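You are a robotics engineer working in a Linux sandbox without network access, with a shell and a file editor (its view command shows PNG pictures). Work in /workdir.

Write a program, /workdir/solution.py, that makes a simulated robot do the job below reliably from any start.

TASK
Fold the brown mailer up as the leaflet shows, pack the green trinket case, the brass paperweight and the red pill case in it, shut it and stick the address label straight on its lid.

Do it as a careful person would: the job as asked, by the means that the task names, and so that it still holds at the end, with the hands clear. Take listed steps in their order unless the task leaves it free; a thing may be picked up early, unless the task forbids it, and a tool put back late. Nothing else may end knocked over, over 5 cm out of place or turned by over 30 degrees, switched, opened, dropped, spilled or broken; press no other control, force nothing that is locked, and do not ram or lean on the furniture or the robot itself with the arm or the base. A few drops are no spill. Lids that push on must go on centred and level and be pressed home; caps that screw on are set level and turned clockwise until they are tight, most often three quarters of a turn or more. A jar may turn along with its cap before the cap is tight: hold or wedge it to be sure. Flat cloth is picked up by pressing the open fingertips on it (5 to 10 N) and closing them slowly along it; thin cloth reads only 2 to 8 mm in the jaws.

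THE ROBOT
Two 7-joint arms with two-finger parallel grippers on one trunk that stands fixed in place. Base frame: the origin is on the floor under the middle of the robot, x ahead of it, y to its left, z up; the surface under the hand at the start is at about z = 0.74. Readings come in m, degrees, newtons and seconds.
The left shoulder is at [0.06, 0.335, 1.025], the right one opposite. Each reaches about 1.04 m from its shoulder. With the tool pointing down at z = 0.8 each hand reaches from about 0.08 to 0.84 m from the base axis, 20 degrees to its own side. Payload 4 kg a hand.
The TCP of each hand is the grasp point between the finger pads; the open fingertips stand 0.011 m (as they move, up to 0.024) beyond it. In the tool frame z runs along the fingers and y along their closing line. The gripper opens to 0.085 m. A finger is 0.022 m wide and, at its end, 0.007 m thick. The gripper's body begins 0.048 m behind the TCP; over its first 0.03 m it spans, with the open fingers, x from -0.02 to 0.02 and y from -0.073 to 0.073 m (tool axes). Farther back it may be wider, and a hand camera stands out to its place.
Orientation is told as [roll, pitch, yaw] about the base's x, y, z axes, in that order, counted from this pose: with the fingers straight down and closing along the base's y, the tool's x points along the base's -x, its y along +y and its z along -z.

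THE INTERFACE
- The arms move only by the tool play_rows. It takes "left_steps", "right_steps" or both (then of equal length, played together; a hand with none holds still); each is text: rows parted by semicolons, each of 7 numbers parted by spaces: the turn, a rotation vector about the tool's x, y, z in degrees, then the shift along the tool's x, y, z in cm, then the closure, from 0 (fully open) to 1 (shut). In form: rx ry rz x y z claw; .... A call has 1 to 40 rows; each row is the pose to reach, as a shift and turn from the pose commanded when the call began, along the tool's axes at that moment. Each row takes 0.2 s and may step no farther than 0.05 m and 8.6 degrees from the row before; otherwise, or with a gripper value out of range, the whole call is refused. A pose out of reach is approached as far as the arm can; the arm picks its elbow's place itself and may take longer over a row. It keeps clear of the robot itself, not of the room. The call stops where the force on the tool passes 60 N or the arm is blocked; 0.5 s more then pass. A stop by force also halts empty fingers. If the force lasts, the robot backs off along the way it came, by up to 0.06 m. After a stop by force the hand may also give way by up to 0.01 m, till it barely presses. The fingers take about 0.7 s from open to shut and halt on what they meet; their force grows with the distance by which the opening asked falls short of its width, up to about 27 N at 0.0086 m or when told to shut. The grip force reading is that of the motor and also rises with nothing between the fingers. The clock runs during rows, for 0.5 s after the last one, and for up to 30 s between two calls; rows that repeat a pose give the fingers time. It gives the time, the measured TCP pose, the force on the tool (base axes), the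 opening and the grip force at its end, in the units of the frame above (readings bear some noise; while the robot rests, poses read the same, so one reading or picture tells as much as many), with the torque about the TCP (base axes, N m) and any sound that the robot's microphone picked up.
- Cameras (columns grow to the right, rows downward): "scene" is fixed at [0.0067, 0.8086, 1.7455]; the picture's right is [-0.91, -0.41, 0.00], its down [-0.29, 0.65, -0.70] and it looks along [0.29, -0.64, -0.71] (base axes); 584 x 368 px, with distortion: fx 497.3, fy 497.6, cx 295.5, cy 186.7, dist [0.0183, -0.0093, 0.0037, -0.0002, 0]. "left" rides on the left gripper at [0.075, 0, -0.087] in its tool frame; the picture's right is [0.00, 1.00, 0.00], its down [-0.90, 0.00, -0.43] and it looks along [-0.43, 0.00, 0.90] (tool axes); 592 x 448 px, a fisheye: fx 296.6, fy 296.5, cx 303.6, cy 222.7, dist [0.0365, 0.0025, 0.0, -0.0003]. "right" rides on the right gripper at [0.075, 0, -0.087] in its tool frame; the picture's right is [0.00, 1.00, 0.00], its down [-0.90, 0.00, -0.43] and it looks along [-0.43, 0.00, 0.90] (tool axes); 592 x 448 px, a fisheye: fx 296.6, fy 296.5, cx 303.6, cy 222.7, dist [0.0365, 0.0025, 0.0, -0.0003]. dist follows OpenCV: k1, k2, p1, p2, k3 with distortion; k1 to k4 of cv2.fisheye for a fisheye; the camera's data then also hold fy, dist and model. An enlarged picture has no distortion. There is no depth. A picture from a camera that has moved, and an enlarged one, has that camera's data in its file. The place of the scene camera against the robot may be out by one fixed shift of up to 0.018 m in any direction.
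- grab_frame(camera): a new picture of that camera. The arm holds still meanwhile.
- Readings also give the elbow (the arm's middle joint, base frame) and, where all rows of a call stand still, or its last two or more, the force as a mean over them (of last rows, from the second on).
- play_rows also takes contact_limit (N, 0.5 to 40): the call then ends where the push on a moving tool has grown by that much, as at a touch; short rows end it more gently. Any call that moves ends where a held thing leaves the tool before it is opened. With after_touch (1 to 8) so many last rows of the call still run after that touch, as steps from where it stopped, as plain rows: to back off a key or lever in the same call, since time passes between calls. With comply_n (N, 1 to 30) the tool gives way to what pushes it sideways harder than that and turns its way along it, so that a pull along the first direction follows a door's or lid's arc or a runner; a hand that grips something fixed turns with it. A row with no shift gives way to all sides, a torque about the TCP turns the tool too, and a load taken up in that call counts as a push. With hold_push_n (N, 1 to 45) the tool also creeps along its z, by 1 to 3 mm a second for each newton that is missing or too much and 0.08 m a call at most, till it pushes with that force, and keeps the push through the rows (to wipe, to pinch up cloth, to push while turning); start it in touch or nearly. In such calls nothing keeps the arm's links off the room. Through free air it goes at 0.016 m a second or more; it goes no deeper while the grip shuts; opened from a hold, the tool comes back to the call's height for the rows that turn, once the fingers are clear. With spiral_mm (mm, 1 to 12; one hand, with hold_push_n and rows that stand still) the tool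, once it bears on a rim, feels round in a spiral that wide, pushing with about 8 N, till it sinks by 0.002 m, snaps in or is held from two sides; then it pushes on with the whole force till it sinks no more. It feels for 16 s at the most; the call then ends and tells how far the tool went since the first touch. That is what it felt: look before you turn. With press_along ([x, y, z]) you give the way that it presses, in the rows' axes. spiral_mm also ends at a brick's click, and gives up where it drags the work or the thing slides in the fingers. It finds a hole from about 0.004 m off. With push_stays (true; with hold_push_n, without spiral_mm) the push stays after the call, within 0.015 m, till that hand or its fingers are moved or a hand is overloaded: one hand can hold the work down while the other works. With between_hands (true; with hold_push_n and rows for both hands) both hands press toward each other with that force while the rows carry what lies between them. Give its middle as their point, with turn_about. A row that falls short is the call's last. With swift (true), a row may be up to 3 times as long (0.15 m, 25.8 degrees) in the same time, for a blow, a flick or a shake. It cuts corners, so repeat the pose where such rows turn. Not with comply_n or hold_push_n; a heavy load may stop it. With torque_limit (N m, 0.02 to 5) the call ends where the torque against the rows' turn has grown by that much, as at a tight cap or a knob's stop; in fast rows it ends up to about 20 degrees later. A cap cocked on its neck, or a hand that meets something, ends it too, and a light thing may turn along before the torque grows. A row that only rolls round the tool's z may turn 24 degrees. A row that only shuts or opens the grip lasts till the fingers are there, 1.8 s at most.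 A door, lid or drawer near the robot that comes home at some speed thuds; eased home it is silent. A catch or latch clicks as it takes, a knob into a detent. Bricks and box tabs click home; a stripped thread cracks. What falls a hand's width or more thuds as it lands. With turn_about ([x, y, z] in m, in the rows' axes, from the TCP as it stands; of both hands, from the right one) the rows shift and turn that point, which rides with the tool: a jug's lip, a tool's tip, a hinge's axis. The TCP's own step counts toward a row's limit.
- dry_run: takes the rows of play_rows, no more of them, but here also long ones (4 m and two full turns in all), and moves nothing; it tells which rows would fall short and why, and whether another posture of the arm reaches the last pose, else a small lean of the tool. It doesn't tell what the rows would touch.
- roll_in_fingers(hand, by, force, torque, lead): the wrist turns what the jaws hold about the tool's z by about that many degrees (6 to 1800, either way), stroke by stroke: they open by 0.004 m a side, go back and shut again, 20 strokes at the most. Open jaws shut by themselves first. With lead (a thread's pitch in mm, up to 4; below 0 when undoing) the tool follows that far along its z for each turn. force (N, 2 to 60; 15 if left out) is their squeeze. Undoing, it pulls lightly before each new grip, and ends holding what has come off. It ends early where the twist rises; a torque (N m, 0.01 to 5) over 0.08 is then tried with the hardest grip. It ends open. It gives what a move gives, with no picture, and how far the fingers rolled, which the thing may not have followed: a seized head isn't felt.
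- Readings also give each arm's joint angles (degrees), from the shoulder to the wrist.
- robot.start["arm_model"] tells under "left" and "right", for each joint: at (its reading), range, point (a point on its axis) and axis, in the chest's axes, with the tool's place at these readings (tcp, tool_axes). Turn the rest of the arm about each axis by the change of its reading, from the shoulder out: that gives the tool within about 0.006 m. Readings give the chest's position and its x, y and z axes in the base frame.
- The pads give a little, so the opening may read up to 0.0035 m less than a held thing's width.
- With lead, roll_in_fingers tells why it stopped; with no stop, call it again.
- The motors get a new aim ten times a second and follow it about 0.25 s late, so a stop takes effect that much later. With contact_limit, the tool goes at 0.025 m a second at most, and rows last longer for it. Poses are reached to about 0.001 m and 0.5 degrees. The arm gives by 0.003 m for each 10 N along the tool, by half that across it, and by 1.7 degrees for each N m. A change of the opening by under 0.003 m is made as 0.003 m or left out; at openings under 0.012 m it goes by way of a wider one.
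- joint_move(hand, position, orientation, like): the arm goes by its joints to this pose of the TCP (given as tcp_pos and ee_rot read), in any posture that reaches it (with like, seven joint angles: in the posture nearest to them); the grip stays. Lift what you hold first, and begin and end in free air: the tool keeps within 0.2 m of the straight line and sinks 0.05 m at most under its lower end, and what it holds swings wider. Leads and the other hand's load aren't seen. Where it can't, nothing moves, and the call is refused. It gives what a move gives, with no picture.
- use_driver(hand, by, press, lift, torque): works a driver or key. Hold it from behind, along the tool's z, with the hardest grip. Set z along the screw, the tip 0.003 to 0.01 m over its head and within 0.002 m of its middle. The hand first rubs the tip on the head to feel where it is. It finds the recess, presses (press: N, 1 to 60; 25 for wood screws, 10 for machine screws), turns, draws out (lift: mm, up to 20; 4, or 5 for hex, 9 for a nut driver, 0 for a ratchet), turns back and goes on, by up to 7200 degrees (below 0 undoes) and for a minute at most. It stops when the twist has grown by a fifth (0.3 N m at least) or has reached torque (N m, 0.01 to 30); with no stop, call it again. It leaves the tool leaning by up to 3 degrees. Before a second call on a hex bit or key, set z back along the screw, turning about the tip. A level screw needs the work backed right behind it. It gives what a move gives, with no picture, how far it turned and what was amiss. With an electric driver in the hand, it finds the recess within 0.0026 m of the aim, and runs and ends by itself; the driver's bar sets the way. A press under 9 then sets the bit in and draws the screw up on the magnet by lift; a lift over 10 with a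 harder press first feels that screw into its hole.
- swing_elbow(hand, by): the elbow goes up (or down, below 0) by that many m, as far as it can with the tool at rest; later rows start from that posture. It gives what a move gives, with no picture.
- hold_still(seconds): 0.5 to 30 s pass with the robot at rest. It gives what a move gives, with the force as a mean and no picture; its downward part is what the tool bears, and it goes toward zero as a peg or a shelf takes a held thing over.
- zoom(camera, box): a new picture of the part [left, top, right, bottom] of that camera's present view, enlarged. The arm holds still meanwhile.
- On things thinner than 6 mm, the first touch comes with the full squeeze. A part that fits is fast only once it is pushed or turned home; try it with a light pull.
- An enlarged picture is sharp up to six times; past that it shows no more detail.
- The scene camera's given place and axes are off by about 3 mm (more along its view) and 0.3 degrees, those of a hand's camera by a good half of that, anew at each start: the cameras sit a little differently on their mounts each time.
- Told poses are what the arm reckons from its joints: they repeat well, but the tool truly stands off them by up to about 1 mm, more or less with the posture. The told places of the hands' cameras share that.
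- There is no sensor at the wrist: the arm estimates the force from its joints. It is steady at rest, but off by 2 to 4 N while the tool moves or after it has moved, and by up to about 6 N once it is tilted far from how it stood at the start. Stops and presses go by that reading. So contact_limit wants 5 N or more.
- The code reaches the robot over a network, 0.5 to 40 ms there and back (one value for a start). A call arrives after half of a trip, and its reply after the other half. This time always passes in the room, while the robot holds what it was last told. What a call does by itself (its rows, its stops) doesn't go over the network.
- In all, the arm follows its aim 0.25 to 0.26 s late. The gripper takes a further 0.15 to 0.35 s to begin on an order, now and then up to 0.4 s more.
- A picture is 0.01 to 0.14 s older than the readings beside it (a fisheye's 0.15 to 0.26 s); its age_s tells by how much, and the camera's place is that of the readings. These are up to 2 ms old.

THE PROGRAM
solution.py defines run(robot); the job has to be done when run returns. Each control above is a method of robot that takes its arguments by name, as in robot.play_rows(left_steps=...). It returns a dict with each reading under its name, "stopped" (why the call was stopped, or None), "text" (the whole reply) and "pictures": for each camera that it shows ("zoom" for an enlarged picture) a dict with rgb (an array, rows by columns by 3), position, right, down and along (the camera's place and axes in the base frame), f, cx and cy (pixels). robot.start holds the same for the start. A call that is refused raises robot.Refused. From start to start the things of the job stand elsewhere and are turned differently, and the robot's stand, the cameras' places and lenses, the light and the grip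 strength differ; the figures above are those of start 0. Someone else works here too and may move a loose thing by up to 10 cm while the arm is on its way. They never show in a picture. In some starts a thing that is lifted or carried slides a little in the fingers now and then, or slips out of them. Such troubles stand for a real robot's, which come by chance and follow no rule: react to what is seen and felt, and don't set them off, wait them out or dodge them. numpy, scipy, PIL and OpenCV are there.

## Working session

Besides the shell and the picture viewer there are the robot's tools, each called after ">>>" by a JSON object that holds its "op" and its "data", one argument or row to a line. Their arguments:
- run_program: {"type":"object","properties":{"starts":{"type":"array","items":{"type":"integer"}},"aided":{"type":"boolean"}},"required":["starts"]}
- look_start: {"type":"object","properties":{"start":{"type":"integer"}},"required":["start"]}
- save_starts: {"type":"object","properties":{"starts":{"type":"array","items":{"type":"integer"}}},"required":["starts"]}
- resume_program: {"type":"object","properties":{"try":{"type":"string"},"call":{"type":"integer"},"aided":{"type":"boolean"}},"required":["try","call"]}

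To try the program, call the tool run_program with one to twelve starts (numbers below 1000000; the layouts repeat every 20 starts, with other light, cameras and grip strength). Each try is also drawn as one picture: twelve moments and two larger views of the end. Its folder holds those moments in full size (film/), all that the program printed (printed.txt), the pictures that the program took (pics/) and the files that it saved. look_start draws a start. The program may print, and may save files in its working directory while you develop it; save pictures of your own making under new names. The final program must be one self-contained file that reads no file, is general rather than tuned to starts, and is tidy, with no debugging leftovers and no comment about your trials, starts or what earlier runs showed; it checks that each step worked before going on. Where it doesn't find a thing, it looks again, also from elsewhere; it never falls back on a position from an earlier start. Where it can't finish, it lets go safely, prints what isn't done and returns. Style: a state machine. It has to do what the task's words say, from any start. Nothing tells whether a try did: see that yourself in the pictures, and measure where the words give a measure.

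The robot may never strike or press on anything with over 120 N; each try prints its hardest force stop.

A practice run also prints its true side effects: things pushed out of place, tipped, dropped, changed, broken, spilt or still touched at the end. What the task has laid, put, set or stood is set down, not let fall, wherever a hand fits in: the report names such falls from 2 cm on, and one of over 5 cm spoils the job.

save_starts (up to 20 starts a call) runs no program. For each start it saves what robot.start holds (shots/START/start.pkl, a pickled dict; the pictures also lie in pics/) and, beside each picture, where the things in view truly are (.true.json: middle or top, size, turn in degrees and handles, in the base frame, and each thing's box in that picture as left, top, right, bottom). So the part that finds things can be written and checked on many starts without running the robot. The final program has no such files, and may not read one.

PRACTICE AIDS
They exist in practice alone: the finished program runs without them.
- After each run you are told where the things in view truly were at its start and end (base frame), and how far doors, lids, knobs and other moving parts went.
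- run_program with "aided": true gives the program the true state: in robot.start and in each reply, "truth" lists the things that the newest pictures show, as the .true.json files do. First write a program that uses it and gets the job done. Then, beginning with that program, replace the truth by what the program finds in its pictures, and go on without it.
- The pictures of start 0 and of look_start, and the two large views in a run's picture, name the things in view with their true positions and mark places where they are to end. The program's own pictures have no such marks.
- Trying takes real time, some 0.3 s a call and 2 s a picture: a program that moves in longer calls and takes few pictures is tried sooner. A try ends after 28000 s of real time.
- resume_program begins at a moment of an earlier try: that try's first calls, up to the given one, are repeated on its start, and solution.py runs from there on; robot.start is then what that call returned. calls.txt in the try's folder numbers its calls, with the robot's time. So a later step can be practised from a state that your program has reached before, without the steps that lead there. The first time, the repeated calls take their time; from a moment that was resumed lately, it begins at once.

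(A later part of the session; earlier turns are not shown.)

>>> {"op": "run_program", "data": {
  "starts": [44,47,50,55,56,45,41,46],
  "aided": true
}}

```text
start 44: the program ran to its end; ended at 701 s after 441 calls; force stops 0; side effects: none; picture: runs/037_start44/film.png
truly, at the start (base frame, m): brown mailer middle [0.432, 0.124, 0.741], turned -81.0 degrees; green trinket case middle [0.651, -0.071, 0.748], turned -139.0 degrees; brown mailer inside top [0.436, 0.125, 0.743], turned -81.0 degrees; brass paperweight middle [0.337, -0.184, 0.748], turned -6.0 degrees; red pill case middle [0.502, -0.138, 0.749], turned -131.0 degrees; address label middle [0.354, 0.39, 0.815], turned -62.0 degrees; label dispenser middle [0.42, 0.424, 0.782], turned -62.0 degrees; brown mailer left back ear middle [0.494, 0.261, 0.741], turned to 0.0 degrees (shut 90.0, open 0.0); brown mailer left wall top middle [0.404, 0.287, 0.741], turned to 0.0 degrees (shut 90.0, open 0.0); brown mailer left outer wall middle [0.41, 0.255, 0.741], turned to -0.0 degrees (shut 90.0, open 0.0); brown mailer left inner wall middle [0.399, 0.318, 0.741], turned to 0.0 degrees (shut 90.0, open 0.0); brown mailer right inner wall middle [0.464, -0.07, 0.741], turned to 0.0 degrees (shut 90.0, open 0.0); brown mailer left lid wing middle [0.581, 0.264, 0.741], turned to 0.0 degrees (shut 90.0, open 0.0); brown mailer left front ear middle [0.328, 0.234, 0.741], turned to -0.0 degrees (shut 90.0, open 0.0); brown mailer right wall top middle [0.459, -0.038, 0.741], turned to 0.0 degrees (shut 90.0, open 0.0); brown mailer back wall middle [0.516, 0.138, 0.741], turned to -0.0 degrees (shut 90.0, open 0.0)
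truly, at the end (base frame, m): address label middle [0.515, -0.114, 0.799], turned -88.0 degrees; brown mailer lid middle [0.514, -0.093, 0.797], turned to 91.5 degrees (shut 90.0, open 0.0); brown mailer left wall top middle [0.509, 0.007, 0.8], turned to 89.0 degrees (shut 90.0, open 0.0); brown mailer right wall top middle [0.518, -0.193, 0.799], turned to 90.7 degrees (shut 90.0, open 0.0); brown mailer left lid wing middle [0.51, -0.004, 0.776], turned to 96.2 degrees (shut 90.0, open 0.0); brown mailer back wall middle [0.57, -0.091, 0.771], turned to 90.9 degrees (shut 90.0, open 0.0); brown mailer left inner wall middle [0.509, 0.003, 0.771], turned to 90.3 degrees (shut 90.0, open 0.0); brown mailer left outer wall middle [0.509, 0.01, 0.771], turned to 89.5 degrees (shut 90.0, open 0.0); brown mailer tuck flap middle [0.46, -0.096, 0.769], turned to 88.1 degrees (shut 90.0, open 0.0); brown mailer front wall middle [0.457, -0.096, 0.77], turned to 89.4 degrees (shut 90.0, open 0.0); brown mailer right outer wall middle [0.519, -0.197, 0.771], turned to 89.5 degrees (shut 90.0, open 0.0); brown mailer right lid wing middle [0.518, -0.183, 0.776], turned to 95.5 degrees (shut 90.0, open 0.0); brown mailer right inner wall middle [0.518, -0.189, 0.771], turned to 88.6 degrees (shut 90.0, open 0.0); mailer leaflet middle [0.859, 0.07, 0.873], turned -91.0 degrees
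truly, parts that move: brown mailer left back ear turns from 90 (shut) to 0 (open) degrees: 0 at the start, -40.8 to 151 on the way, 89.5 at the end; brown mailer left wall top turns from 90 (shut) to 0 (open) degrees: 0 at the start, 0 to 92.6 on the way, 89 at the end; brown mailer left outer wall turns from 90 (shut) to 0 (open) degrees: -0 at the start, -0.1 to 90.5 on the way, 89.5 at the end; brown mailer left inner wall turns from 90 (shut) to 0 (open) degrees: 0 at the start, 0 to 126.3 on the way, 90.3 at the end; brown mailer right inner wall turns from 90 (shut) to 0 (open) degrees: 0 at the start, 0 to 127.9 on the way, 88.6 at the end; brown mailer left lid wing turns from 90 (shut) to 0 (open) degrees: 0 at the start, 0 to 167.6 on the way, 96.2 at the end; brown mailer left front ear turns from 90 (shut) to 0 (open) degrees: -0 at the start, -74 to 150.4 on the way, 89.5 at the end; brown mailer right wall top turns from 90 (shut) to 0 (open) degrees: 0 at the start, 0 to 93.9 on the way, 90.7 at the end
The mailer is packed and shut; the label lies -1.8 degrees askew.

start 47: the program ran to its end; ended at 820 s after 479 calls; force stops 0; side effects: none; picture: runs/037_start47/film.png
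truly, at the start (base frame, m): brown mailer middle [0.498, -0.06, 0.741], turned -53.0 degrees; green trinket case middle [0.715, -0.242, 0.748], turned 90.0 degrees; brown mailer inside top [0.501, -0.058, 0.743], turned -53.0 degrees; brass paperweight middle [0.496, -0.298, 0.748], turned -66.0 degrees; red pill case middle [0.388, -0.33, 0.749], turned 95.0 degrees; address label middle [0.611, 0.217, 0.815], turned -60.0 degrees; brown mailer left outer wall middle [0.419, 0.046, 0.741], turned to -0.0 degrees (shut 90.0, open 0.0); brown mailer left back ear middle [0.491, 0.09, 0.741], turned to 0.0 degrees (shut 90.0, open 0.0); brown mailer left wall top middle [0.399, 0.072, 0.741], turned to 0.0 degrees (shut 90.0, open 0.0); brown mailer left inner wall middle [0.38, 0.098, 0.741], turned to 0.0 degrees (shut 90.0, open 0.0); brown mailer left front ear middle [0.356, -0.01, 0.741], turned to -0.0 degrees (shut 90.0, open 0.0); brown mailer back wall middle [0.566, -0.009, 0.741], turned to -0.0 degrees (shut 90.0, open 0.0); brown mailer left lid wing middle [0.567, 0.132, 0.741], turned to 0.0 degrees (shut 90.0, open 0.0); brown mailer front wall middle [0.429, -0.111, 0.741], turned to 0.0 degrees (shut 90.0, open 0.0); brown mailer lid middle [0.634, 0.041, 0.741], turned to -0.0 degrees (shut 90.0, open 0.0); brown mailer right back ear middle [0.639, -0.11, 0.741], turned to 0.0 degrees (shut 90.0, open 0.0)
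truly, at the end (base frame, m): brown mailer middle [0.526, -0.073, 0.741], turned -87.0 degrees; address label middle [0.531, -0.092, 0.799], turned -86.0 degrees; brown mailer right wall top middle [0.531, -0.173, 0.799], turned to 90.6 degrees (shut 90.0, open 0.0); brown mailer lid middle [0.527, -0.073, 0.797], turned to 91.5 degrees (shut 90.0, open 0.0); brown mailer right lid wing middle [0.531, -0.162, 0.776], turned to 98.1 degrees (shut 90.0, open 0.0); brown mailer left wall top middle [0.521, 0.027, 0.8], turned to 89.9 degrees (shut 90.0, open 0.0); brown mailer right inner wall middle [0.531, -0.169, 0.771], turned to 88.7 degrees (shut 90.0, open 0.0); brown mailer right outer wall middle [0.531, -0.176, 0.771], turned to 89.5 degrees (shut 90.0, open 0.0); brown mailer left outer wall middle [0.521, 0.03, 0.771], turned to 89.5 degrees (shut 90.0, open 0.0); brown mailer back wall middle [0.582, -0.07, 0.771], turned to 90.9 degrees (shut 90.0, open 0.0); brown mailer left lid wing middle [0.522, 0.017, 0.776], turned to 95.8 degrees (shut 90.0, open 0.0); brown mailer left inner wall middle [0.521, 0.023, 0.771], turned to 89.4 degrees (shut 90.0, open 0.0); brown mailer tuck flap middle [0.472, -0.076, 0.769], turned to 88.0 degrees (shut 90.0, open 0.0); brown mailer front wall middle [0.469, -0.076, 0.77], turned to 89.4 degrees (shut 90.0, open 0.0); label dispenser middle [0.675, 0.255, 0.782], turned -60.0 degrees
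truly, parts that move: brown mailer left outer wall turns from 90 (shut) to 0 (open) degrees: -0 at the start, -0.1 to 90.5 on the way, 89.5 at the end; brown mailer left back ear turns from 90 (shut) to 0 (open) degrees: 0 at the start, -41.5 to 150.3 on the way, 89.5 at the end; brown mailer left wall top turns from 90 (shut) to 0 (open) degrees: 0 at the start, 0 to 93.4 on the way, 89.9 at the end; brown mailer left inner wall turns from 90 (shut) to 0 (open) degrees: 0 at the start, 0 to 127.4 on the way, 89.4 at the end; brown mailer left front ear turns from 90 (shut) to 0 (open) degrees: -0 at the start, -74.1 to 152.8 on the way, 89.5 at the end; brown mailer back wall turns from 90 (shut) to 0 (open) degrees: -0 at the start, -0 to 151.5 on the way, 90.9 at the end; brown mailer left lid wing turns from 90 (shut) to 0 (open) degrees: 0 at the start, 0 to 165.2 on the way, 95.8 at the end; brown mailer front wall turns from 90 (shut) to 0 (open) degrees: 0 at the start, 0 to 159.6 on the way, 89.4 at the end
The mailer is packed and shut; the label lies 1.1 degrees askew.

start 50: the program ran to its end; ended at 710 s after 435 calls; force stops 0; side effects: none; picture: runs/037_start50/film.png
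truly, at the start (base frame, m): brown mailer middle [0.538, -0.006, 0.741], turned -101.0 degrees; green trinket case middle [0.665, -0.27, 0.748], turned -66.0 degrees; brown mailer inside top [0.542, -0.007, 0.743], turned -101.0 degrees; brass paperweight middle [0.525, -0.457, 0.748], turned -92.0 degrees; red pill case middle [0.476, -0.336, 0.749], turned -20.0 degrees; address label middle [0.642, 0.188, 0.815], turned -64.0 degrees; brown mailer left front ear middle [0.479, 0.132, 0.741], turned to -0.0 degrees (shut 90.0, open 0.0); brown mailer front wall middle [0.455, 0.01, 0.741], turned to 0.0 degrees (shut 90.0, open 0.0); brown mailer right inner wall middle [0.501, -0.199, 0.741], turned to 0.0 degrees (shut 90.0, open 0.0); brown mailer left outer wall middle [0.564, 0.124, 0.741], turned to -0.0 degrees (shut 90.0, open 0.0); brown mailer left wall top middle [0.57, 0.156, 0.741], turned to 0.0 degrees (shut 90.0, open 0.0); brown mailer left inner wall middle [0.576, 0.187, 0.741], turned to 0.0 degrees (shut 90.0, open 0.0); brown mailer right wall top middle [0.507, -0.168, 0.741], turned to 0.0 degrees (shut 90.0, open 0.0); brown mailer right outer wall middle [0.513, -0.136, 0.741], turned to -0.0 degrees (shut 90.0, open 0.0); brown mailer right front ear middle [0.432, -0.113, 0.741], turned to -0.0 degrees (shut 90.0, open 0.0); brown mailer left back ear middle [0.645, 0.1, 0.741], turned to 0.0 degrees (shut 90.0, open 0.0)
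truly, at the end (base frame, m): brown mailer middle [0.523, -0.074, 0.741], turned -87.0 degrees; address label middle [0.528, -0.093, 0.799], turned -86.0 degrees; brown mailer right wall top middle [0.528, -0.174, 0.799], turned to 91.0 degrees (shut 90.0, open 0.0); brown mailer lid middle [0.524, -0.074, 0.797], turned to 91.5 degrees (shut 90.0, open 0.0); brown mailer right lid wing middle [0.528, -0.163, 0.776], turned to 96.3 degrees (shut 90.0, open 0.0); brown mailer left wall top middle [0.519, 0.026, 0.8], turned to 88.3 degrees (shut 90.0, open 0.0); brown mailer right inner wall middle [0.528, -0.17, 0.771], turned to 88.3 degrees (shut 90.0, open 0.0); brown mailer right outer wall middle [0.529, -0.177, 0.771], turned to 89.5 degrees (shut 90.0, open 0.0); brown mailer left outer wall middle [0.518, 0.03, 0.771], turned to 89.5 degrees (shut 90.0, open 0.0); brown mailer back wall middle [0.579, -0.071, 0.771], turned to 90.9 degrees (shut 90.0, open 0.0); brown mailer left lid wing middle [0.52, 0.015, 0.776], turned to 98.1 degrees (shut 90.0, open 0.0); brown mailer left inner wall middle [0.519, 0.022, 0.771], turned to 91.0 degrees (shut 90.0, open 0.0); brown mailer tuck flap middle [0.47, -0.076, 0.769], turned to 88.0 degrees (shut 90.0, open 0.0); brown mailer front wall middle [0.467, -0.077, 0.77], turned to 89.4 degrees (shut 90.0, open 0.0); label dispenser middle [0.709, 0.221, 0.782], turned -64.0 degrees
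truly, parts that move: brown mailer left front ear turns from 90 (shut) to 0 (open) degrees: -0 at the start, -74.8 to 148.6 on the way, 89.5 at the end; brown mailer front wall turns from 90 (shut) to 0 (open) degrees: 0 at the start, 0 to 159.9 on the way, 89.4 at the end; brown mailer right inner wall turns from 90 (shut) to 0 (open) degrees: 0 at the start, 0 to 128.3 on the way, 88.3 at the end; brown mailer left outer wall turns from 90 (shut) to 0 (open) degrees: -0 at the start, -0.1 to 90.5 on the way, 89.5 at the end; brown mailer left wall top turns from 90 (shut) to 0 (open) degrees: 0 at the start, 0 to 91.5 on the way, 88.3 at the end; brown mailer left inner wall turns from 90 (shut) to 0 (open) degrees: 0 at the start, 0 to 124.9 on the way, 91 at the end; brown mailer right wall top turns from 90 (shut) to 0 (open) degrees: 0 at the start, 0 to 93.9 on the way, 91 at the end; brown mailer right outer wall turns from 90 (shut) to 0 (open) degrees: -0 at the start, -0.1 to 90.5 on the way, 89.5 at the end
The mailer is packed and shut; the label lies 1.3 degrees askew.

start 55: the program ran to its end; ended at 716 s after 438 calls; force stops 0; side effects: none; picture: runs/037_start55/film.png
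truly, at the start (base frame, m): brown mailer middle [0.482, 0.016, 0.741], turned -90.0 degrees; green trinket case middle [0.529, -0.37, 0.748], turned -72.0 degrees; brown mailer inside top [0.486, 0.016, 0.743], turned -90.0 degrees; brass paperweight middle [0.67, -0.165, 0.748], turned -21.0 degrees; red pill case middle [0.392, -0.294, 0.749], turned -93.0 degrees; address label middle [0.564, 0.278, 0.815], turned -63.0 degrees; brown mailer left outer wall middle [0.482, 0.149, 0.741], turned to -0.0 degrees (shut 90.0, open 0.0); brown mailer left wall top middle [0.482, 0.181, 0.741], turned to 0.0 degrees (shut 90.0, open 0.0); brown mailer left back ear middle [0.566, 0.141, 0.741], turned to 0.0 degrees (shut 90.0, open 0.0); brown mailer left inner wall middle [0.483, 0.213, 0.741], turned to 0.0 degrees (shut 90.0, open 0.0); brown mailer left front ear middle [0.398, 0.141, 0.741], turned to -0.0 degrees (shut 90.0, open 0.0); label dispenser middle [0.63, 0.312, 0.782], turned -63.0 degrees; brown mailer left lid wing middle [0.652, 0.129, 0.741], turned to 0.0 degrees (shut 90.0, open 0.0); brown mailer back wall middle [0.567, 0.016, 0.741], turned to -0.0 degrees (shut 90.0, open 0.0); brown mailer right inner wall middle [0.481, -0.18, 0.741], turned to 0.0 degrees (shut 90.0, open 0.0); brown mailer right wall top middle [0.481, -0.149, 0.741], turned to 0.0 degrees (shut 90.0, open 0.0)
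truly, at the end (base frame, m): brown mailer middle [0.523, -0.07, 0.741], turned -86.0 degrees; address label middle [0.528, -0.088, 0.799], turned -85.0 degrees; brown mailer right wall top middle [0.529, -0.17, 0.799], turned to 91.1 degrees (shut 90.0, open 0.0); brown mailer lid middle [0.523, -0.07, 0.797], turned to 91.5 degrees (shut 90.0, open 0.0); brown mailer right lid wing middle [0.529, -0.159, 0.776], turned to 97.4 degrees (shut 90.0, open 0.0); brown mailer left wall top middle [0.517, 0.03, 0.8], turned to 88.0 degrees (shut 90.0, open 0.0); brown mailer right inner wall middle [0.529, -0.167, 0.771], turned to 88.2 degrees (shut 90.0, open 0.0); brown mailer right outer wall middle [0.529, -0.174, 0.771], turned to 89.5 degrees (shut 90.0, open 0.0); brown mailer left outer wall middle [0.516, 0.033, 0.771], turned to 89.5 degrees (shut 90.0, open 0.0); brown mailer back wall middle [0.579, -0.067, 0.771], turned to 90.9 degrees (shut 90.0, open 0.0); brown mailer left lid wing middle [0.518, 0.018, 0.776], turned to 98.7 degrees (shut 90.0, open 0.0); brown mailer left inner wall middle [0.517, 0.026, 0.771], turned to 91.3 degrees (shut 90.0, open 0.0); brown mailer tuck flap middle [0.469, -0.074, 0.769], turned to 88.0 degrees (shut 90.0, open 0.0); brown mailer front wall middle [0.466, -0.074, 0.77], turned to 89.4 degrees (shut 90.0, open 0.0); label dispenser middle [0.63, 0.312, 0.782], turned -63.0 degrees; mailer leaflet middle [0.902, -0.12, 0.873], turned -101.0 degrees
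truly, parts that move: brown mailer left outer wall turns from 90 (shut) to 0 (open) degrees: -0 at the start, -0.1 to 90.5 on the way, 89.5 at the end; brown mailer left wall top turns from 90 (shut) to 0 (open) degrees: 0 at the start, 0 to 91.9 on the way, 88 at the end; brown mailer left back ear turns from 90 (shut) to 0 (open) degrees: 0 at the start, -41.6 to 149.8 on the way, 89.5 at the end; brown mailer left inner wall turns from 90 (shut) to 0 (open) degrees: 0 at the start, 0 to 127.9 on the way, 91.3 at the end; brown mailer left front ear turns from 90 (shut) to 0 (open) degrees: -0 at the start, -73.9 to 149.9 on the way, 89.5 at the end; brown mailer left lid wing turns from 90 (shut) to 0 (open) degrees: 0 at the start, 0 to 169.6 on the way, 98.7 at the end; brown mailer back wall turns from 90 (shut) to 0 (open) degrees: -0 at the start, -0 to 151.5 on the way, 90.9 at the end; brown mailer right inner wall turns from 90 (shut) to 0 (open) degrees: 0 at the start, 0 to 127.8 on the way, 88.2 at the end
The mailer is packed and shut; the label lies 2.0 degrees askew.

start 56: the program ran to its end; ended at 880 s after 541 calls; force stops 0; side effects: red pill case was let fall 4 cm into its place; picture: runs/037_start56/film.png
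truly, at the start (base frame, m): brown mailer middle [0.486, -0.059, 0.741], turned -73.0 degrees; green trinket case middle [0.63, -0.354, 0.748], turned -19.0 degrees; brown mailer inside top [0.49, -0.058, 0.743], turned -73.0 degrees; brass paperweight middle [0.518, -0.333, 0.748], turned -115.0 degrees; red pill case middle [0.417, -0.387, 0.749], turned -171.0 degrees; address label middle [0.563, 0.251, 0.815], turned -73.0 degrees; brown mailer left lid wing middle [0.615, 0.099, 0.741], turned to 0.0 degrees (shut 90.0, open 0.0); brown mailer left back ear middle [0.529, 0.085, 0.741], turned to 0.0 degrees (shut 90.0, open 0.0); brown mailer lid middle [0.648, -0.009, 0.741], turned to -0.0 degrees (shut 90.0, open 0.0); brown mailer back wall middle [0.568, -0.034, 0.741], turned to -0.0 degrees (shut 90.0, open 0.0); brown mailer left outer wall middle [0.447, 0.067, 0.741], turned to -0.0 degrees (shut 90.0, open 0.0); brown mailer left wall top middle [0.437, 0.098, 0.741], turned to 0.0 degrees (shut 90.0, open 0.0); label dispenser middle [0.634, 0.273, 0.782], turned -73.0 degrees; brown mailer left inner wall middle [0.428, 0.129, 0.741], turned to 0.0 degrees (shut 90.0, open 0.0); brown mailer tuck flap middle [0.724, 0.014, 0.741], turned to -0.0 degrees (shut 90.0, open 0.0); brown mailer left front ear middle [0.369, 0.035, 0.741], turned to -0.0 degrees (shut 90.0, open 0.0)
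truly, at the end (base frame, m): brown mailer middle [0.526, -0.073, 0.741], turned -86.0 degrees; address label middle [0.531, -0.091, 0.799], turned -86.0 degrees; brown mailer right wall top middle [0.533, -0.173, 0.799], turned to 90.9 degrees (shut 90.0, open 0.0); brown mailer lid middle [0.526, -0.073, 0.797], turned to 91.5 degrees (shut 90.0, open 0.0); brown mailer left wall top middle [0.519, 0.027, 0.8], turned to 89.6 degrees (shut 90.0, open 0.0); brown mailer right lid wing middle [0.533, -0.164, 0.776], turned to 93.5 degrees (shut 90.0, open 0.0); brown mailer right inner wall middle [0.532, -0.169, 0.771], turned to 88.4 degrees (shut 90.0, open 0.0); brown mailer right outer wall middle [0.533, -0.177, 0.771], turned to 89.5 degrees (shut 90.0, open 0.0); brown mailer left outer wall middle [0.518, 0.03, 0.771], turned to 89.5 degrees (shut 90.0, open 0.0); brown mailer left lid wing middle [0.52, 0.016, 0.776], turned to 95.9 degrees (shut 90.0, open 0.0); brown mailer back wall middle [0.581, -0.069, 0.771], turned to 90.9 degrees (shut 90.0, open 0.0); brown mailer left inner wall middle [0.519, 0.023, 0.771], turned to 89.7 degrees (shut 90.0, open 0.0); brown mailer tuck flap middle [0.472, -0.077, 0.769], turned to 88.1 degrees (shut 90.0, open 0.0); brown mailer front wall middle [0.469, -0.077, 0.77], turned to 89.4 degrees (shut 90.0, open 0.0); label dispenser middle [0.635, 0.273, 0.782], turned -73.0 degrees; mailer leaflet middle [0.913, -0.034, 0.873], turned -78.0 degrees
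truly, parts that move: brown mailer left lid wing turns from 90 (shut) to 0 (open) degrees: 0 at the start, 0 to 165.9 on the way, 95.9 at the end; brown mailer left back ear turns from 90 (shut) to 0 (open) degrees: 0 at the start, -41 to 149.4 on the way, 89.5 at the end; brown mailer lid turns from 90 (shut) to 0 (open) degrees: -0 at the start, -17.2 to 91.5 on the way, 91.5 at the end; brown mailer back wall turns from 90 (shut) to 0 (open) degrees: -0 at the start, -0 to 151.3 on the way, 90.9 at the end; brown mailer left outer wall turns from 90 (shut) to 0 (open) degrees: -0 at the start, -0.1 to 90.5 on the way, 89.5 at the end; brown mailer left wall top turns from 90 (shut) to 0 (open) degrees: 0 at the start, 0 to 93.1 on the way, 89.6 at the end; brown mailer left inner wall turns from 90 (shut) to 0 (open) degrees: 0 at the start, 0 to 127.7 on the way, 89.7 at the end; brown mailer tuck flap turns from 90 (shut) to 0 (open) degrees: -0 at the start, -0 to 114.1 on the way, 88.1 at the end
The mailer is packed and shut; the label lies 1.0 degrees askew.

start 45: the program ran to its end; ended at 756 s after 471 calls; force stops 0; side effects: none; picture: runs/037_start45/film.png
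truly, at the start (base frame, m): brown mailer middle [0.472, -0.053, 0.741], turned -66.0 degrees; green trinket case middle [0.578, -0.313, 0.748], turned -72.0 degrees; brown mailer inside top [0.476, -0.051, 0.743], turned -66.0 degrees; brass paperweight middle [0.416, -0.333, 0.748], turned -119.0 degrees; red pill case middle [0.374, -0.231, 0.749], turned 150.0 degrees; address label middle [0.396, 0.278, 0.815], turned -77.0 degrees; brown mailer left back ear middle [0.499, 0.095, 0.741], turned to 0.0 degrees (shut 90.0, open 0.0); brown mailer left lid wing middle [0.583, 0.119, 0.741], turned to 0.0 degrees (shut 90.0, open 0.0); label dispenser middle [0.469, 0.295, 0.782], turned -77.0 degrees; brown mailer left wall top middle [0.406, 0.098, 0.741], turned to 0.0 degrees (shut 90.0, open 0.0); brown mailer left outer wall middle [0.419, 0.068, 0.741], turned to -0.0 degrees (shut 90.0, open 0.0); brown mailer left inner wall middle [0.393, 0.127, 0.741], turned to 0.0 degrees (shut 90.0, open 0.0); brown mailer back wall middle [0.551, -0.018, 0.741], turned to -0.0 degrees (shut 90.0, open 0.0); brown mailer lid middle [0.628, 0.015, 0.741], turned to -0.0 degrees (shut 90.0, open 0.0); brown mailer tuck flap middle [0.701, 0.048, 0.741], turned to -0.0 degrees (shut 90.0, open 0.0); brown mailer right front ear middle [0.446, -0.201, 0.741], turned to -0.0 degrees (shut 90.0, open 0.0)
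truly, at the end (base frame, m): address label middle [0.526, -0.094, 0.799], turned -86.0 degrees; brown mailer lid middle [0.522, -0.072, 0.797], turned to 91.5 degrees (shut 90.0, open 0.0); brown mailer left wall top middle [0.514, 0.028, 0.8], turned to 88.3 degrees (shut 90.0, open 0.0); brown mailer right wall top middle [0.529, -0.172, 0.799], turned to 90.8 degrees (shut 90.0, open 0.0); brown mailer left lid wing middle [0.516, 0.018, 0.776], turned to 95.3 degrees (shut 90.0, open 0.0); brown mailer left inner wall middle [0.514, 0.024, 0.771], turned to 91.0 degrees (shut 90.0, open 0.0); brown mailer back wall middle [0.577, -0.068, 0.771], turned to 90.9 degrees (shut 90.0, open 0.0); brown mailer left outer wall middle [0.514, 0.031, 0.771], turned to 89.5 degrees (shut 90.0, open 0.0); brown mailer tuck flap middle [0.468, -0.076, 0.769], turned to 88.0 degrees (shut 90.0, open 0.0); brown mailer front wall middle [0.465, -0.076, 0.77], turned to 89.4 degrees (shut 90.0, open 0.0); brown mailer right outer wall middle [0.529, -0.175, 0.771], turned to 89.5 degrees (shut 90.0, open 0.0); brown mailer right lid wing middle [0.529, -0.161, 0.776], turned to 96.1 degrees (shut 90.0, open 0.0); brown mailer right inner wall middle [0.529, -0.168, 0.771], turned to 88.5 degrees (shut 90.0, open 0.0); label dispenser middle [0.469, 0.295, 0.782], turned -77.0 degrees; mailer leaflet middle [0.948, -0.009, 0.873], turned -101.0 degrees
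truly, parts that move: brown mailer left back ear turns from 90 (shut) to 0 (open) degrees: 0 at the start, -39.4 to 148.7 on the way, 89.5 at the end; brown mailer left lid wing turns from 90 (shut) to 0 (open) degrees: 0 at the start, 0 to 165.6 on the way, 95.3 at the end; brown mailer left wall top turns from 90 (shut) to 0 (open) degrees: 0 at the start, 0 to 92.5 on the way, 88.3 at the end; brown mailer left outer wall turns from 90 (shut) to 0 (open) degrees: -0 at the start, -0.1 to 90.5 on the way, 89.5 at the end; brown mailer left inner wall turns from 90 (shut) to 0 (open) degrees: 0 at the start, 0 to 124.8 on the way, 91 at the end; brown mailer back wall turns from 90 (shut) to 0 (open) degrees: -0 at the start, -0 to 151 on the way, 90.9 at the end; brown mailer lid turns from 90 (shut) to 0 (open) degrees: -0 at the start, -16.5 to 91.5 on the way, 91.5 at the end; brown mailer tuck flap turns from 90 (shut) to 0 (open) degrees: -0 at the start, -0 to 117.6 on the way, 88 at the end
The mailer is packed and shut; the label lies -0.2 degrees askew.

start 41: the program ran to its end; ended at 691 s after 439 calls; force stops 0; side effects: none; picture: runs/037_start41/film.png
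truly, at the start (base frame, m): brown mailer middle [0.406, -0.052, 0.741], turned -90.0 degrees; green trinket case middle [0.683, -0.174, 0.748], turned -156.0 degrees; brown mailer inside top [0.41, -0.052, 0.743], turned -90.0 degrees; brass paperweight middle [0.533, -0.248, 0.748], turned -153.0 degrees; red pill case middle [0.405, -0.363, 0.749], turned 32.0 degrees; address label middle [0.468, 0.31, 0.815], turned -89.0 degrees; brown mailer right inner wall middle [0.404, -0.248, 0.741], turned to 0.0 degrees (shut 90.0, open 0.0); brown mailer left wall top middle [0.407, 0.113, 0.741], turned to 0.0 degrees (shut 90.0, open 0.0); brown mailer left outer wall middle [0.407, 0.081, 0.741], turned to -0.0 degrees (shut 90.0, open 0.0); brown mailer left back ear middle [0.491, 0.073, 0.741], turned to 0.0 degrees (shut 90.0, open 0.0); brown mailer right wall top middle [0.405, -0.216, 0.741], turned to 0.0 degrees (shut 90.0, open 0.0); brown mailer left inner wall middle [0.407, 0.145, 0.741], turned to 0.0 degrees (shut 90.0, open 0.0); brown mailer right back ear middle [0.489, -0.177, 0.741], turned to 0.0 degrees (shut 90.0, open 0.0); brown mailer right outer wall middle [0.405, -0.184, 0.741], turned to -0.0 degrees (shut 90.0, open 0.0); brown mailer right lid wing middle [0.575, -0.166, 0.741], turned to 0.0 degrees (shut 90.0, open 0.0); brown mailer left front ear middle [0.323, 0.074, 0.741], turned to -0.0 degrees (shut 90.0, open 0.0)
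truly, at the end (base frame, m): brown mailer middle [0.524, -0.07, 0.741], turned -86.0 degrees; address label middle [0.526, -0.089, 0.799], turned -86.0 degrees; brown mailer right wall top middle [0.53, -0.17, 0.799], turned to 90.9 degrees (shut 90.0, open 0.0); brown mailer lid middle [0.524, -0.07, 0.797], turned to 91.5 degrees (shut 90.0, open 0.0); brown mailer right lid wing middle [0.53, -0.159, 0.776], turned to 98.6 degrees (shut 90.0, open 0.0); brown mailer left wall top middle [0.517, 0.03, 0.8], turned to 88.0 degrees (shut 90.0, open 0.0); brown mailer right inner wall middle [0.53, -0.167, 0.771], turned to 88.4 degrees (shut 90.0, open 0.0); brown mailer right outer wall middle [0.53, -0.174, 0.771], turned to 89.5 degrees (shut 90.0, open 0.0); brown mailer left outer wall middle [0.517, 0.033, 0.771], turned to 89.5 degrees (shut 90.0, open 0.0); brown mailer back wall middle [0.58, -0.067, 0.771], turned to 90.9 degrees (shut 90.0, open 0.0); brown mailer left lid wing middle [0.519, 0.019, 0.776], turned to 95.7 degrees (shut 90.0, open 0.0); brown mailer left inner wall middle [0.518, 0.026, 0.771], turned to 91.3 degrees (shut 90.0, open 0.0); brown mailer tuck flap middle [0.47, -0.074, 0.769], turned to 88.0 degrees (shut 90.0, open 0.0); brown mailer front wall middle [0.467, -0.074, 0.77], turned to 89.4 degrees (shut 90.0, open 0.0); label dispenser middle [0.543, 0.31, 0.782], turned -89.0 degrees; mailer leaflet middle [0.895, -0.052, 0.873], turned -94.0 degrees
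truly, parts that move: brown mailer right inner wall turns from 90 (shut) to 0 (open) degrees: 0 at the start, 0 to 127 on the way, 88.4 at the end; brown mailer left wall top turns from 90 (shut) to 0 (open) degrees: 0 at the start, 0 to 91.6 on the way, 88 at the end; brown mailer left outer wall turns from 90 (shut) to 0 (open) degrees: -0 at the start, -0.1 to 90.5 on the way, 89.5 at the end; brown mailer left back ear turns from 90 (shut) to 0 (open) degrees: 0 at the start, -42.7 to 149.7 on the way, 89.5 at the end; brown mailer right wall top turns from 90 (shut) to 0 (open) degrees: 0 at the start, 0 to 93.7 on the way, 90.9 at the end; brown mailer left inner wall turns from 90 (shut) to 0 (open) degrees: 0 at the start, 0 to 125.4 on the way, 91.3 at the end; brown mailer right back ear turns from 90 (shut) to 0 (open) degrees: 0 at the start, -42.7 to 151.5 on the way, 89.5 at the end; brown mailer right outer wall turns from 90 (shut) to 0 (open) degrees: -0 at the start, -0 to 90.5 on the way, 89.5 at the end
The mailer is packed and shut; the label lies 0.5 degrees askew.

start 46: the program ran to its end; ended at 742 s after 463 calls; force stops 0; side effects: none; picture: runs/037_start46/film.png
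truly, at the start (base frame, m): brown mailer middle [0.388, 0.025, 0.741], turned -86.0 degrees; green trinket case middle [0.677, -0.188, 0.748], turned -4.0 degrees; brown mailer inside top [0.392, 0.025, 0.743], turned -86.0 degrees; brass paperweight middle [0.372, -0.3, 0.748], turned 105.0 degrees; red pill case middle [0.564, -0.233, 0.749], turned -105.0 degrees; address label middle [0.563, 0.235, 0.815], turned -112.0 degrees; label dispenser middle [0.632, 0.208, 0.782], turned -112.0 degrees; brown mailer left lid wing middle [0.55, 0.15, 0.741], turned to 0.0 degrees (shut 90.0, open 0.0); brown mailer left back ear middle [0.463, 0.156, 0.741], turned to 0.0 degrees (shut 90.0, open 0.0); brown mailer lid middle [0.557, 0.037, 0.741], turned to -0.0 degrees (shut 90.0, open 0.0); brown mailer back wall middle [0.473, 0.031, 0.741], turned to -0.0 degrees (shut 90.0, open 0.0); brown mailer left outer wall middle [0.378, 0.157, 0.741], turned to -0.0 degrees (shut 90.0, open 0.0); brown mailer tuck flap middle [0.637, 0.043, 0.741], turned to -0.0 degrees (shut 90.0, open 0.0); brown mailer left wall top middle [0.376, 0.189, 0.741], turned to 0.0 degrees (shut 90.0, open 0.0); brown mailer left inner wall middle [0.374, 0.221, 0.741], turned to 0.0 degrees (shut 90.0, open 0.0); brown mailer right inner wall middle [0.402, -0.171, 0.741], turned to 0.0 degrees (shut 90.0, open 0.0)
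truly, at the end (base frame, m): brown mailer middle [0.525, -0.07, 0.741], turned -87.0 degrees; address label middle [0.527, -0.088, 0.799], turned -86.0 degrees; brown mailer right wall top middle [0.531, -0.17, 0.799], turned to 90.9 degrees (shut 90.0, open 0.0); brown mailer lid middle [0.526, -0.069, 0.797], turned to 91.5 degrees (shut 90.0, open 0.0); brown mailer right lid wing middle [0.531, -0.159, 0.776], turned to 96.4 degrees (shut 90.0, open 0.0); brown mailer left wall top middle [0.519, 0.031, 0.8], turned to 87.8 degrees (shut 90.0, open 0.0); brown mailer right inner wall middle [0.531, -0.166, 0.771], turned to 88.4 degrees (shut 90.0, open 0.0); brown mailer right outer wall middle [0.532, -0.173, 0.771], turned to 89.5 degrees (shut 90.0, open 0.0); brown mailer left outer wall middle [0.519, 0.034, 0.771], turned to 89.5 degrees (shut 90.0, open 0.0); brown mailer back wall middle [0.581, -0.066, 0.771], turned to 90.9 degrees (shut 90.0, open 0.0); brown mailer left lid wing middle [0.521, 0.02, 0.776], turned to 97.1 degrees (shut 90.0, open 0.0); brown mailer left inner wall middle [0.52, 0.027, 0.771], turned to 91.5 degrees (shut 90.0, open 0.0); brown mailer tuck flap middle [0.472, -0.073, 0.769], turned to 88.1 degrees (shut 90.0, open 0.0); brown mailer front wall middle [0.469, -0.073, 0.77], turned to 89.4 degrees (shut 90.0, open 0.0); label dispenser middle [0.632, 0.208, 0.782], turned -112.0 degrees; mailer leaflet middle [0.866, -0.136, 0.873], turned -101.0 degrees
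truly, parts that move: brown mailer left lid wing turns from 90 (shut) to 0 (open) degrees: 0 at the start, 0 to 167.2 on the way, 97.1 at the end; brown mailer left back ear turns from 90 (shut) to 0 (open) degrees: 0 at the start, -44.4 to 148.2 on the way, 89.5 at the end; brown mailer lid turns from 90 (shut) to 0 (open) degrees: -0 at the start, -16.6 to 91.5 on the way, 91.5 at the end; brown mailer back wall turns from 90 (shut) to 0 (open) degrees: -0 at the start, -0 to 152.3 on the way, 90.9 at the end; brown mailer left outer wall turns from 90 (shut) to 0 (open) degrees: -0 at the start, -0.1 to 90.5 on the way, 89.5 at the end; brown mailer tuck flap turns from 90 (shut) to 0 (open) degrees: -0 at the start, -0 to 114.3 on the way, 88.1 at the end; brown mailer left wall top turns from 90 (shut) to 0 (open) degrees: 0 at the start, 0 to 91.8 on the way, 87.8 at the end; brown mailer left inner wall turns from 90 (shut) to 0 (open) degrees: 0 at the start, 0 to 127.4 on the way, 91.5 at the end
The mailer is packed and shut; the label lies 0.4 degrees askew.
```

```bash
cd /workdir; cp -r dev dev_037; for f in runs/037*/log.txt; do echo "== $f"; sed -E 's/ #[0-9]+ t[0-9]+:/:/; s/^([0-9]+)[a-z_]+/|\1/; s/the force on the tool changed[^}]*/touch/; s/ [0-9]+ rw=[-0-9]+\/[-0-9]+ / /g' $f | tr -d '\n'; echo; done
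```

```text
== runs/037_start41/log.txt
|0: edge 280.5 leaf 792.0 items 3|1: r b g goal(470,-60,-87)|2: lag7 12 fw=24/24 mv7 13 fw=?/92 rfe=-40/-39 lfe=-40/-38|3: lag6 16 rw=29/29|4: 19 bw=?/90 LID=?/-4 rw=-2/0 lbe=-19/-20|5: goal(510,-110,-87)|6: 24 rfe=85/85|7: 27 lfe=88/86|8: lag2 29 liw=31/36 {#208 cc}|9: goal(520,-70,-87)|10: lag4 36 riw=31/33 {#255 cc}|11: g in (-51,15) /(-55,9,11)|12: b in (53,-17) /(55,-13,11)|13: r in (9,15) /(8,22,12)|14: 49 rw=99/103|15: 52 lw=96/99|16: c10/2 c10/3 c10/5 c10/4 c10/5 c10/6|17: 55 LID=?/83 TF=?/97 56 LID=?/88 TF=?/87|18: held -2,4,0.4|19: way (-1, 50) held -1,2,0.1 F 0 0 F 0 15 F 1 14|20:|21:
== runs/037_start44/log.txt
|0: edge 232.5 leaf 768.0 items 3|1: b r g goal(470,-60,-87) 9 mv20 goal(470,-60,-87)|2: lag8 15 fw=24/24 mv7 16 fw=?/90 rfe=-41/-38 lfe=-41/-38|3: lag7 19 rw=28/27|4: 22 bw=?/90 LID=?/0 rw=-1/-7 lbe=-18/-17|5: goal(510,-90,-87)|6: 27 rfe=85/87 rbe=87/88 rw=-1/-14|7: 29 rw=-1/-15 lfe=86/80|8: lag3 32 liw=31/37 {#222 cc}|9:|10: lag4 37 riw=29/33 {#258 cc}|11: g in (-52,5) /(-54,9,11)|12: b in (57,-17) /(58,-13,11)|13: r in (9,20) /(8,21,12)|14: 50 rw=96/103|15: 53 lw=97/104|16: c9/1 c9/1 c9/4 c9/3 c9/4 c9/6|17: 56 LID=?/85 TF=?/97 57 LID=?/89 TF=?/86|18: held -1,1,0.6|19: way (1, 50) held 2,4,0.5 F 0 0 F 14 0 F 13 0|20:|21:
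== runs/037_start45/log.txt
|0: edge 331.5 leaf 824.0 items 3|1: b g r TROUBLE a move ended early (stopped in row 2 (right hand): the held thing left|1: RECOVERED r goal(480,-60,-87)|2: lag7 15 fw=24/26 mv7 16 fw=?/91 rfe=-41/-40 lfe=-41/-40|3: lag7 19 rw=28/27|4: 22 bw=?/90 LID=?/0 rw=1/-8 lbe=-17/-15 mv9|5: goal(520,-120,-87)|6: 26 rw=1/-13 27 rfe=86/86 rbe=86/86 rw=1/-14|7: 29 rw=1/-14 30 lfe=86/86 lbe=86/82|8: lag2 32 e4,0,-0 liw=30/38 {#228 cc}|9: goal(520,-70,-87)|10: lag4 39 riw=30/32 {#274 cc}|11: g in (-50,3) /(-54,7,11)|12: b in (57,-20) /(58,-17,11)|13: r in (10,21) /(9,18,12)|14: 52 rw=96/104|15: 55 lw=95/102|16: 56 e0,-3,-0 c10/3 c10/4 c10/4 c10/3 c10/5 c10/8|17: 58 LID=?/85 TF=?/97 59 LID=?/89 TF=?/87|18: {#417 right hand OOR: row 16 (row 16: joint 2, 5 at its end; short by 0.03 m and 3.0 degrees)|the right upper arm leant on something, up to 41 N|hardest press of base, trunk or arm so far: 41 N|stopped in row 16 (right hand): the arm was blocked (upper arm on something outside); the commanded pose is now the measured one} TROUBLE a move ended early (stopped in row 16 (right hand): the arm was blocke|18: {#421 right hand OOR: row 5 (row 5: joint 4, 5 at its end; short by 0.005 m and 0.0 degrees)|hardest press of base, trunk or arm so far: 41 N} {#422 hardest press of base, trunk or arm so far: 41 N} {#423 right hand OOR: row 11 (row 11: joint 4 at its end; short by 0.017 m and 0.0 degrees)|hardest press of base, trunk or arm so far: 41 N} {#424 hardest press of base, trunk or arm so far: 41 N} {#425 hardest press of base, trunk or arm so far: 41 N} {#426 hardest press of base, trunk or arm so far: 41 N} {#427 hardest press of base, trunk or arm so far: 41 N} {#428 hardest press of base, trunk or arm so far: 41 N} 60 TF=88/86 rw=96/101 lw=95/102 RECOVERED {#431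 hardest press of base, trunk or arm so far: 41 N} {#432 hardest press of base, trunk or arm so far: 41 N} {#434 hardest press of base, trunk or arm so far: 41 N} {#435 hardest press of base, trunk or arm so far: 41 N} {#437 hardest press of base, trunk or arm so far: 41 N} {#438 hardest press of base, trunk or arm so far: 41 N} {#439 hardest press of base, trunk or arm so far: 41 N} {#440 hardest press of base, trunk or arm so far: 41 N} held 0,1,-0.5|19: way (1, 50) {#442 hardest press of base, trunk or arm so far: 41 N} {#443 hardest press of base, trunk or arm so far: 41 N} {#446 hardest press of base, trunk or arm so far: 41 N} {#447 hardest press of base, trunk or arm so far: 41 N} held 2,3,0.0 {#450 hardest press of base, trunk or arm so far: 41 N} F 2 2 {#451 hardest press of base, trunk or arm so far: 41 N} {#452 hardest press of base, trunk or arm so far: 41 N} F 11 2 {#453 hardest press of base, trunk or arm so far: 41 N} F 11 1 {#454 hardest press of base, trunk or arm so far: 41 N} {#455 hardest press of base, trunk or arm so far: 41 N}|20: {#456 hardest press of base, trunk or arm so far: 41 N} {#457 hardest press of base, trunk or arm so far: 41 N} {#460 hardest press of base, trunk or arm so far: 41 N} {#461 hardest press of base, trunk or arm so far: 41 N} {#462 hardest press of base, trunk or arm so far: 41 N} {#463 hardest press of base, trunk or arm so far: 41 N} {#466 hardest press of base, trunk or arm so far: 41 N} {#467 hardest press of base, trunk or arm so far: 41 N} {#468 hardest press of base, trunk or arm so far: 41 N}|21: {#469 hardest press of base, trunk or arm so far: 41 N}
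== runs/037_start46/log.txt
|0: edge 280.5 leaf 744.0 items 3|1: b r g w28.0 TROUBLE the green trinket case is not in the fingers|1: RECOVERED g goal(450,-50,-87)|2: lag7 17 fw=24/24 mv7 18 fw=?/91 rfe=-41/-39 lfe=-41/-39|3: lag7 21 rw=28/28|4: 24 bw=?/90 LID=?/0 rw=2/-1 lbe=-20/0 mv9|5: goal(490,-170,-87)|6: 27 lbe=-20/0 28 lbe=-20/0 29 rfe=86/87 rbe=87/85 lbe=-20/0|7: 32 lfe=88/85|8: lag3 34 liw=33/36 {#235 cc}|9: goal(520,-70,-87)|10: lag4 41 riw=32/33 {#280 cc}|11: g in (-53,17) /(-56,9,11)|12: b in (55,-17) /(55,-14,11)|13: r in (9,16) /(8,20,12)|14: 54 rw=96/106|15: 57 lw=97/107|16: c9/1 c9/4 c9/6 c9/6 c9/5 c9/6|17: 60 LID=?/83 TF=?/97 lw=97/112 61 LID=?/89 TF=?/87 lw=97/112|18: held -1,2,1.1|19: way (-1, 40) 65 lw=97/112 66 lw=97/112 held -1,2,1.1 F 3 1 F 2 16 F 0 15|20:|21:
== runs/037_start47/log.txt
|0: edge 328.5 leaf 824.0 items 3|1: r b g goal(480,-60,-87)|2: lag8 12 fw=24/23 13 fw=?/91 rfe=-41/-39 lfe=-41/-39|3: lag7 16 rw=28/27|4: 19 bw=?/90 LID=?/0 rw=1/-3 lbe=-19/0 mv8|5: goal(500,-140,-87)|6: 22 lbe=-19/0 lbe=-18/0 24 rfe=86/81 rbe=87/82 rw=1/-14 lbe=-18/0|7: 26 rw=1/-15 lfe=88/85|8: lag3 29 liw=32/37 {#207 cc}|9: goal(520,-70,-87)|10: lag3 36 riw=29/32 {#252 cc}|11: w27.6 TROUBLE the green trinket case is not in the fingers|11: RECOVERED g in (-51,15) /(-55,7,11)|12: b in (55,-17) /(57,-12,11)|13: r in (9,22) /(10,17,12)|14: 52 rw=98/104|15: 55 lw=96/102|16: 57 lw=96/111 c9/2 c9/4 c9/4 c9/3 c9/4 c9/5|17: 58 LID=83/84 TF=96/97 lw=96/111 59 LID=92/92 TF=88/89 lw=96/111|18: held 2,-2,-5.2|19: way (-1, 70) 63 lw=96/111 held -1,4,0.3 F 0 0 FAULT3 TROUBLE fault|19: 65 TF=88/89 rw=98/104 lw=96/111 RECOVERED way (-1, 70) held -2,5,-0.2 F 0 0 F 0 14 F 0 13|20: 68 lw=96/111 69 lw=96/111|21: 70 lw=96/111
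== runs/037_start50/log.txt
|0: edge 379.5 leaf 9999.0 items 3|1: b r g goal(470,-60,-87)|2: lag7 12 fw=27/27 mv7 13 fw=?/92 rfe=-41/-41 lfe=-41/-40|3: lag6 16 rw=28/27|4: 18 e-3,0,-1 19 bw=?/90 LID=?/0 rw=0/-4 lbe=-18/0 mv6|5: goal(490,-170,-87)|6: 22 lbe=-18/0 lbe=-18/0 24 rfe=84/87 rbe=86/83 rw=0/-16 lbe=-18/0|7: 26 rw=0/-15 lfe=85/85|8: lag3 29 liw=32/37 {#207 cc}|9: goal(520,-70,-87)|10: lag3 36 riw=30/34 {#252 cc}|11: g in (-50,3) /(-54,6,11)|12: b in (57,-17) /(57,-14,11)|13: r in (9,23) /(9,20,12)|14: 49 rw=96/102|15: 52 lw=98/106|16: 53 e-1,-3,-0 c9/1 c9/5 c9/3 c9/4 c9/4 c9/7|17: 55 LID=?/83 TF=?/97 56 LID=?/88 TF=?/87|18: held 3,0,-4.3|19: way (-1, 70) held -0,4,0.4 F 0 0 F -1 17 F 0 17|20:|21:
== runs/037_start55/log.txt
|0: edge 280.5 leaf 776.0 items 3|1: g r b goal(470,-60,-87)|2: lag8 13 fw=24/25 mv7 14 fw=?/92 rfe=-41/-40 lfe=-41/-39|3: lag6 17 rw=28/27|4: 20 bw=?/90 LID=?/0 rw=1/-5 lbe=-18/0 mv9|5: goal(510,-150,-87)|6: 23 lbe=-18/0 lbe=-18/0 25 rfe=87/87 rbe=86/82 rw=1/-15 lbe=-18/0|7: 27 rw=1/-17 lfe=86/86|8: lag2 30 liw=32/37 {#209 cc}|9: goal(520,-70,-87)|10: lag3 37 riw=29/32 {#255 cc}|11: g in (-53,15) /(-56,9,11)|12: b in (55,-17) /(56,-14,11)|13: r in (9,15) /(8,20,12)|14: 50 rw=98/106|15: 53 lw=99/108|16: 54 e-1,-3,0 c9/2 c9/3 c9/2 c9/2 c9/1 c9/3|17: 56 LID=?/84 TF=?/97 57 LID=?/93 TF=?/89|18: held 1,-4,1.6|19: way (-1, 70) held -1,5,0.5 F 1 1 F 0 15 F 0 15|20:|21:
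== runs/037_start56/log.txt
|0: edge 280.5 leaf 784.0 items 3|1: r g b goal(470,-60,-87)|2: lag8 12 fw=24/23 mv7 13 fw=?/92 rfe=-41/-40 lfe=-41/-39|3: lag6 16 rw=28/27|4: 19 bw=?/90 LID=?/0 rw=-0/-5 lbe=-18/0|5: goal(500,-120,-80)|6: 22 lbe=-18/0 lbe=-18/0 24 rfe=85/86 rbe=86/84 rw=-0/-14 lbe=-18/0|7: 26 rw=-0/-15 lfe=88/86|8: lag3 29 liw=31/37 {#209 cc}|9: goal(520,-70,-87)|10: lag3 36 riw=30/33 {#255 cc}|11: g in (-52,6) /(-54,8,11)|12: b TROUBLE a move ended early (stopped in row 1 (right hand): the held thing left|12: RECOVERED b TROUBLE a move ended early (stopped in row 8 (right hand): the held thing left|12: b RECOVERED b in (55,-14) /(55,-9,11)|13: r FAULTDROP TROUBLE fault|13: in (45,-13) /(44,-16,29) RECOVERED draw {#401 stopped in row 4 (right hand): touch} in (20,1) /(21,-3,22) draw {#411 stopped in row 4 (right hand): the force on the tool changed by as much as was asked; the commanded pose now lies on the row's lin} in (20,3) /(20,-2,22) draw {#421 stopped in row 4 (right hand): the force on the tool changed by as much as was asked; the commanded pose now lies on the row's lin} in (20,3) /(20,-2,21)|14: 60 rw=94/102|15: 63 lw=96/107|16: 64 e-1,-4,0 c10/1 c10/4 c10/3 c10/3 c9/3 c9/4|17: 66 LID=83/85 TF=96/97 67 LID=91/89 TF=88/87|18: held 0,-6,5.8|19: way (-1, 70) held -2,5,0.1 F 0 0 F 0 16 F 0 15|20:|21:
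```

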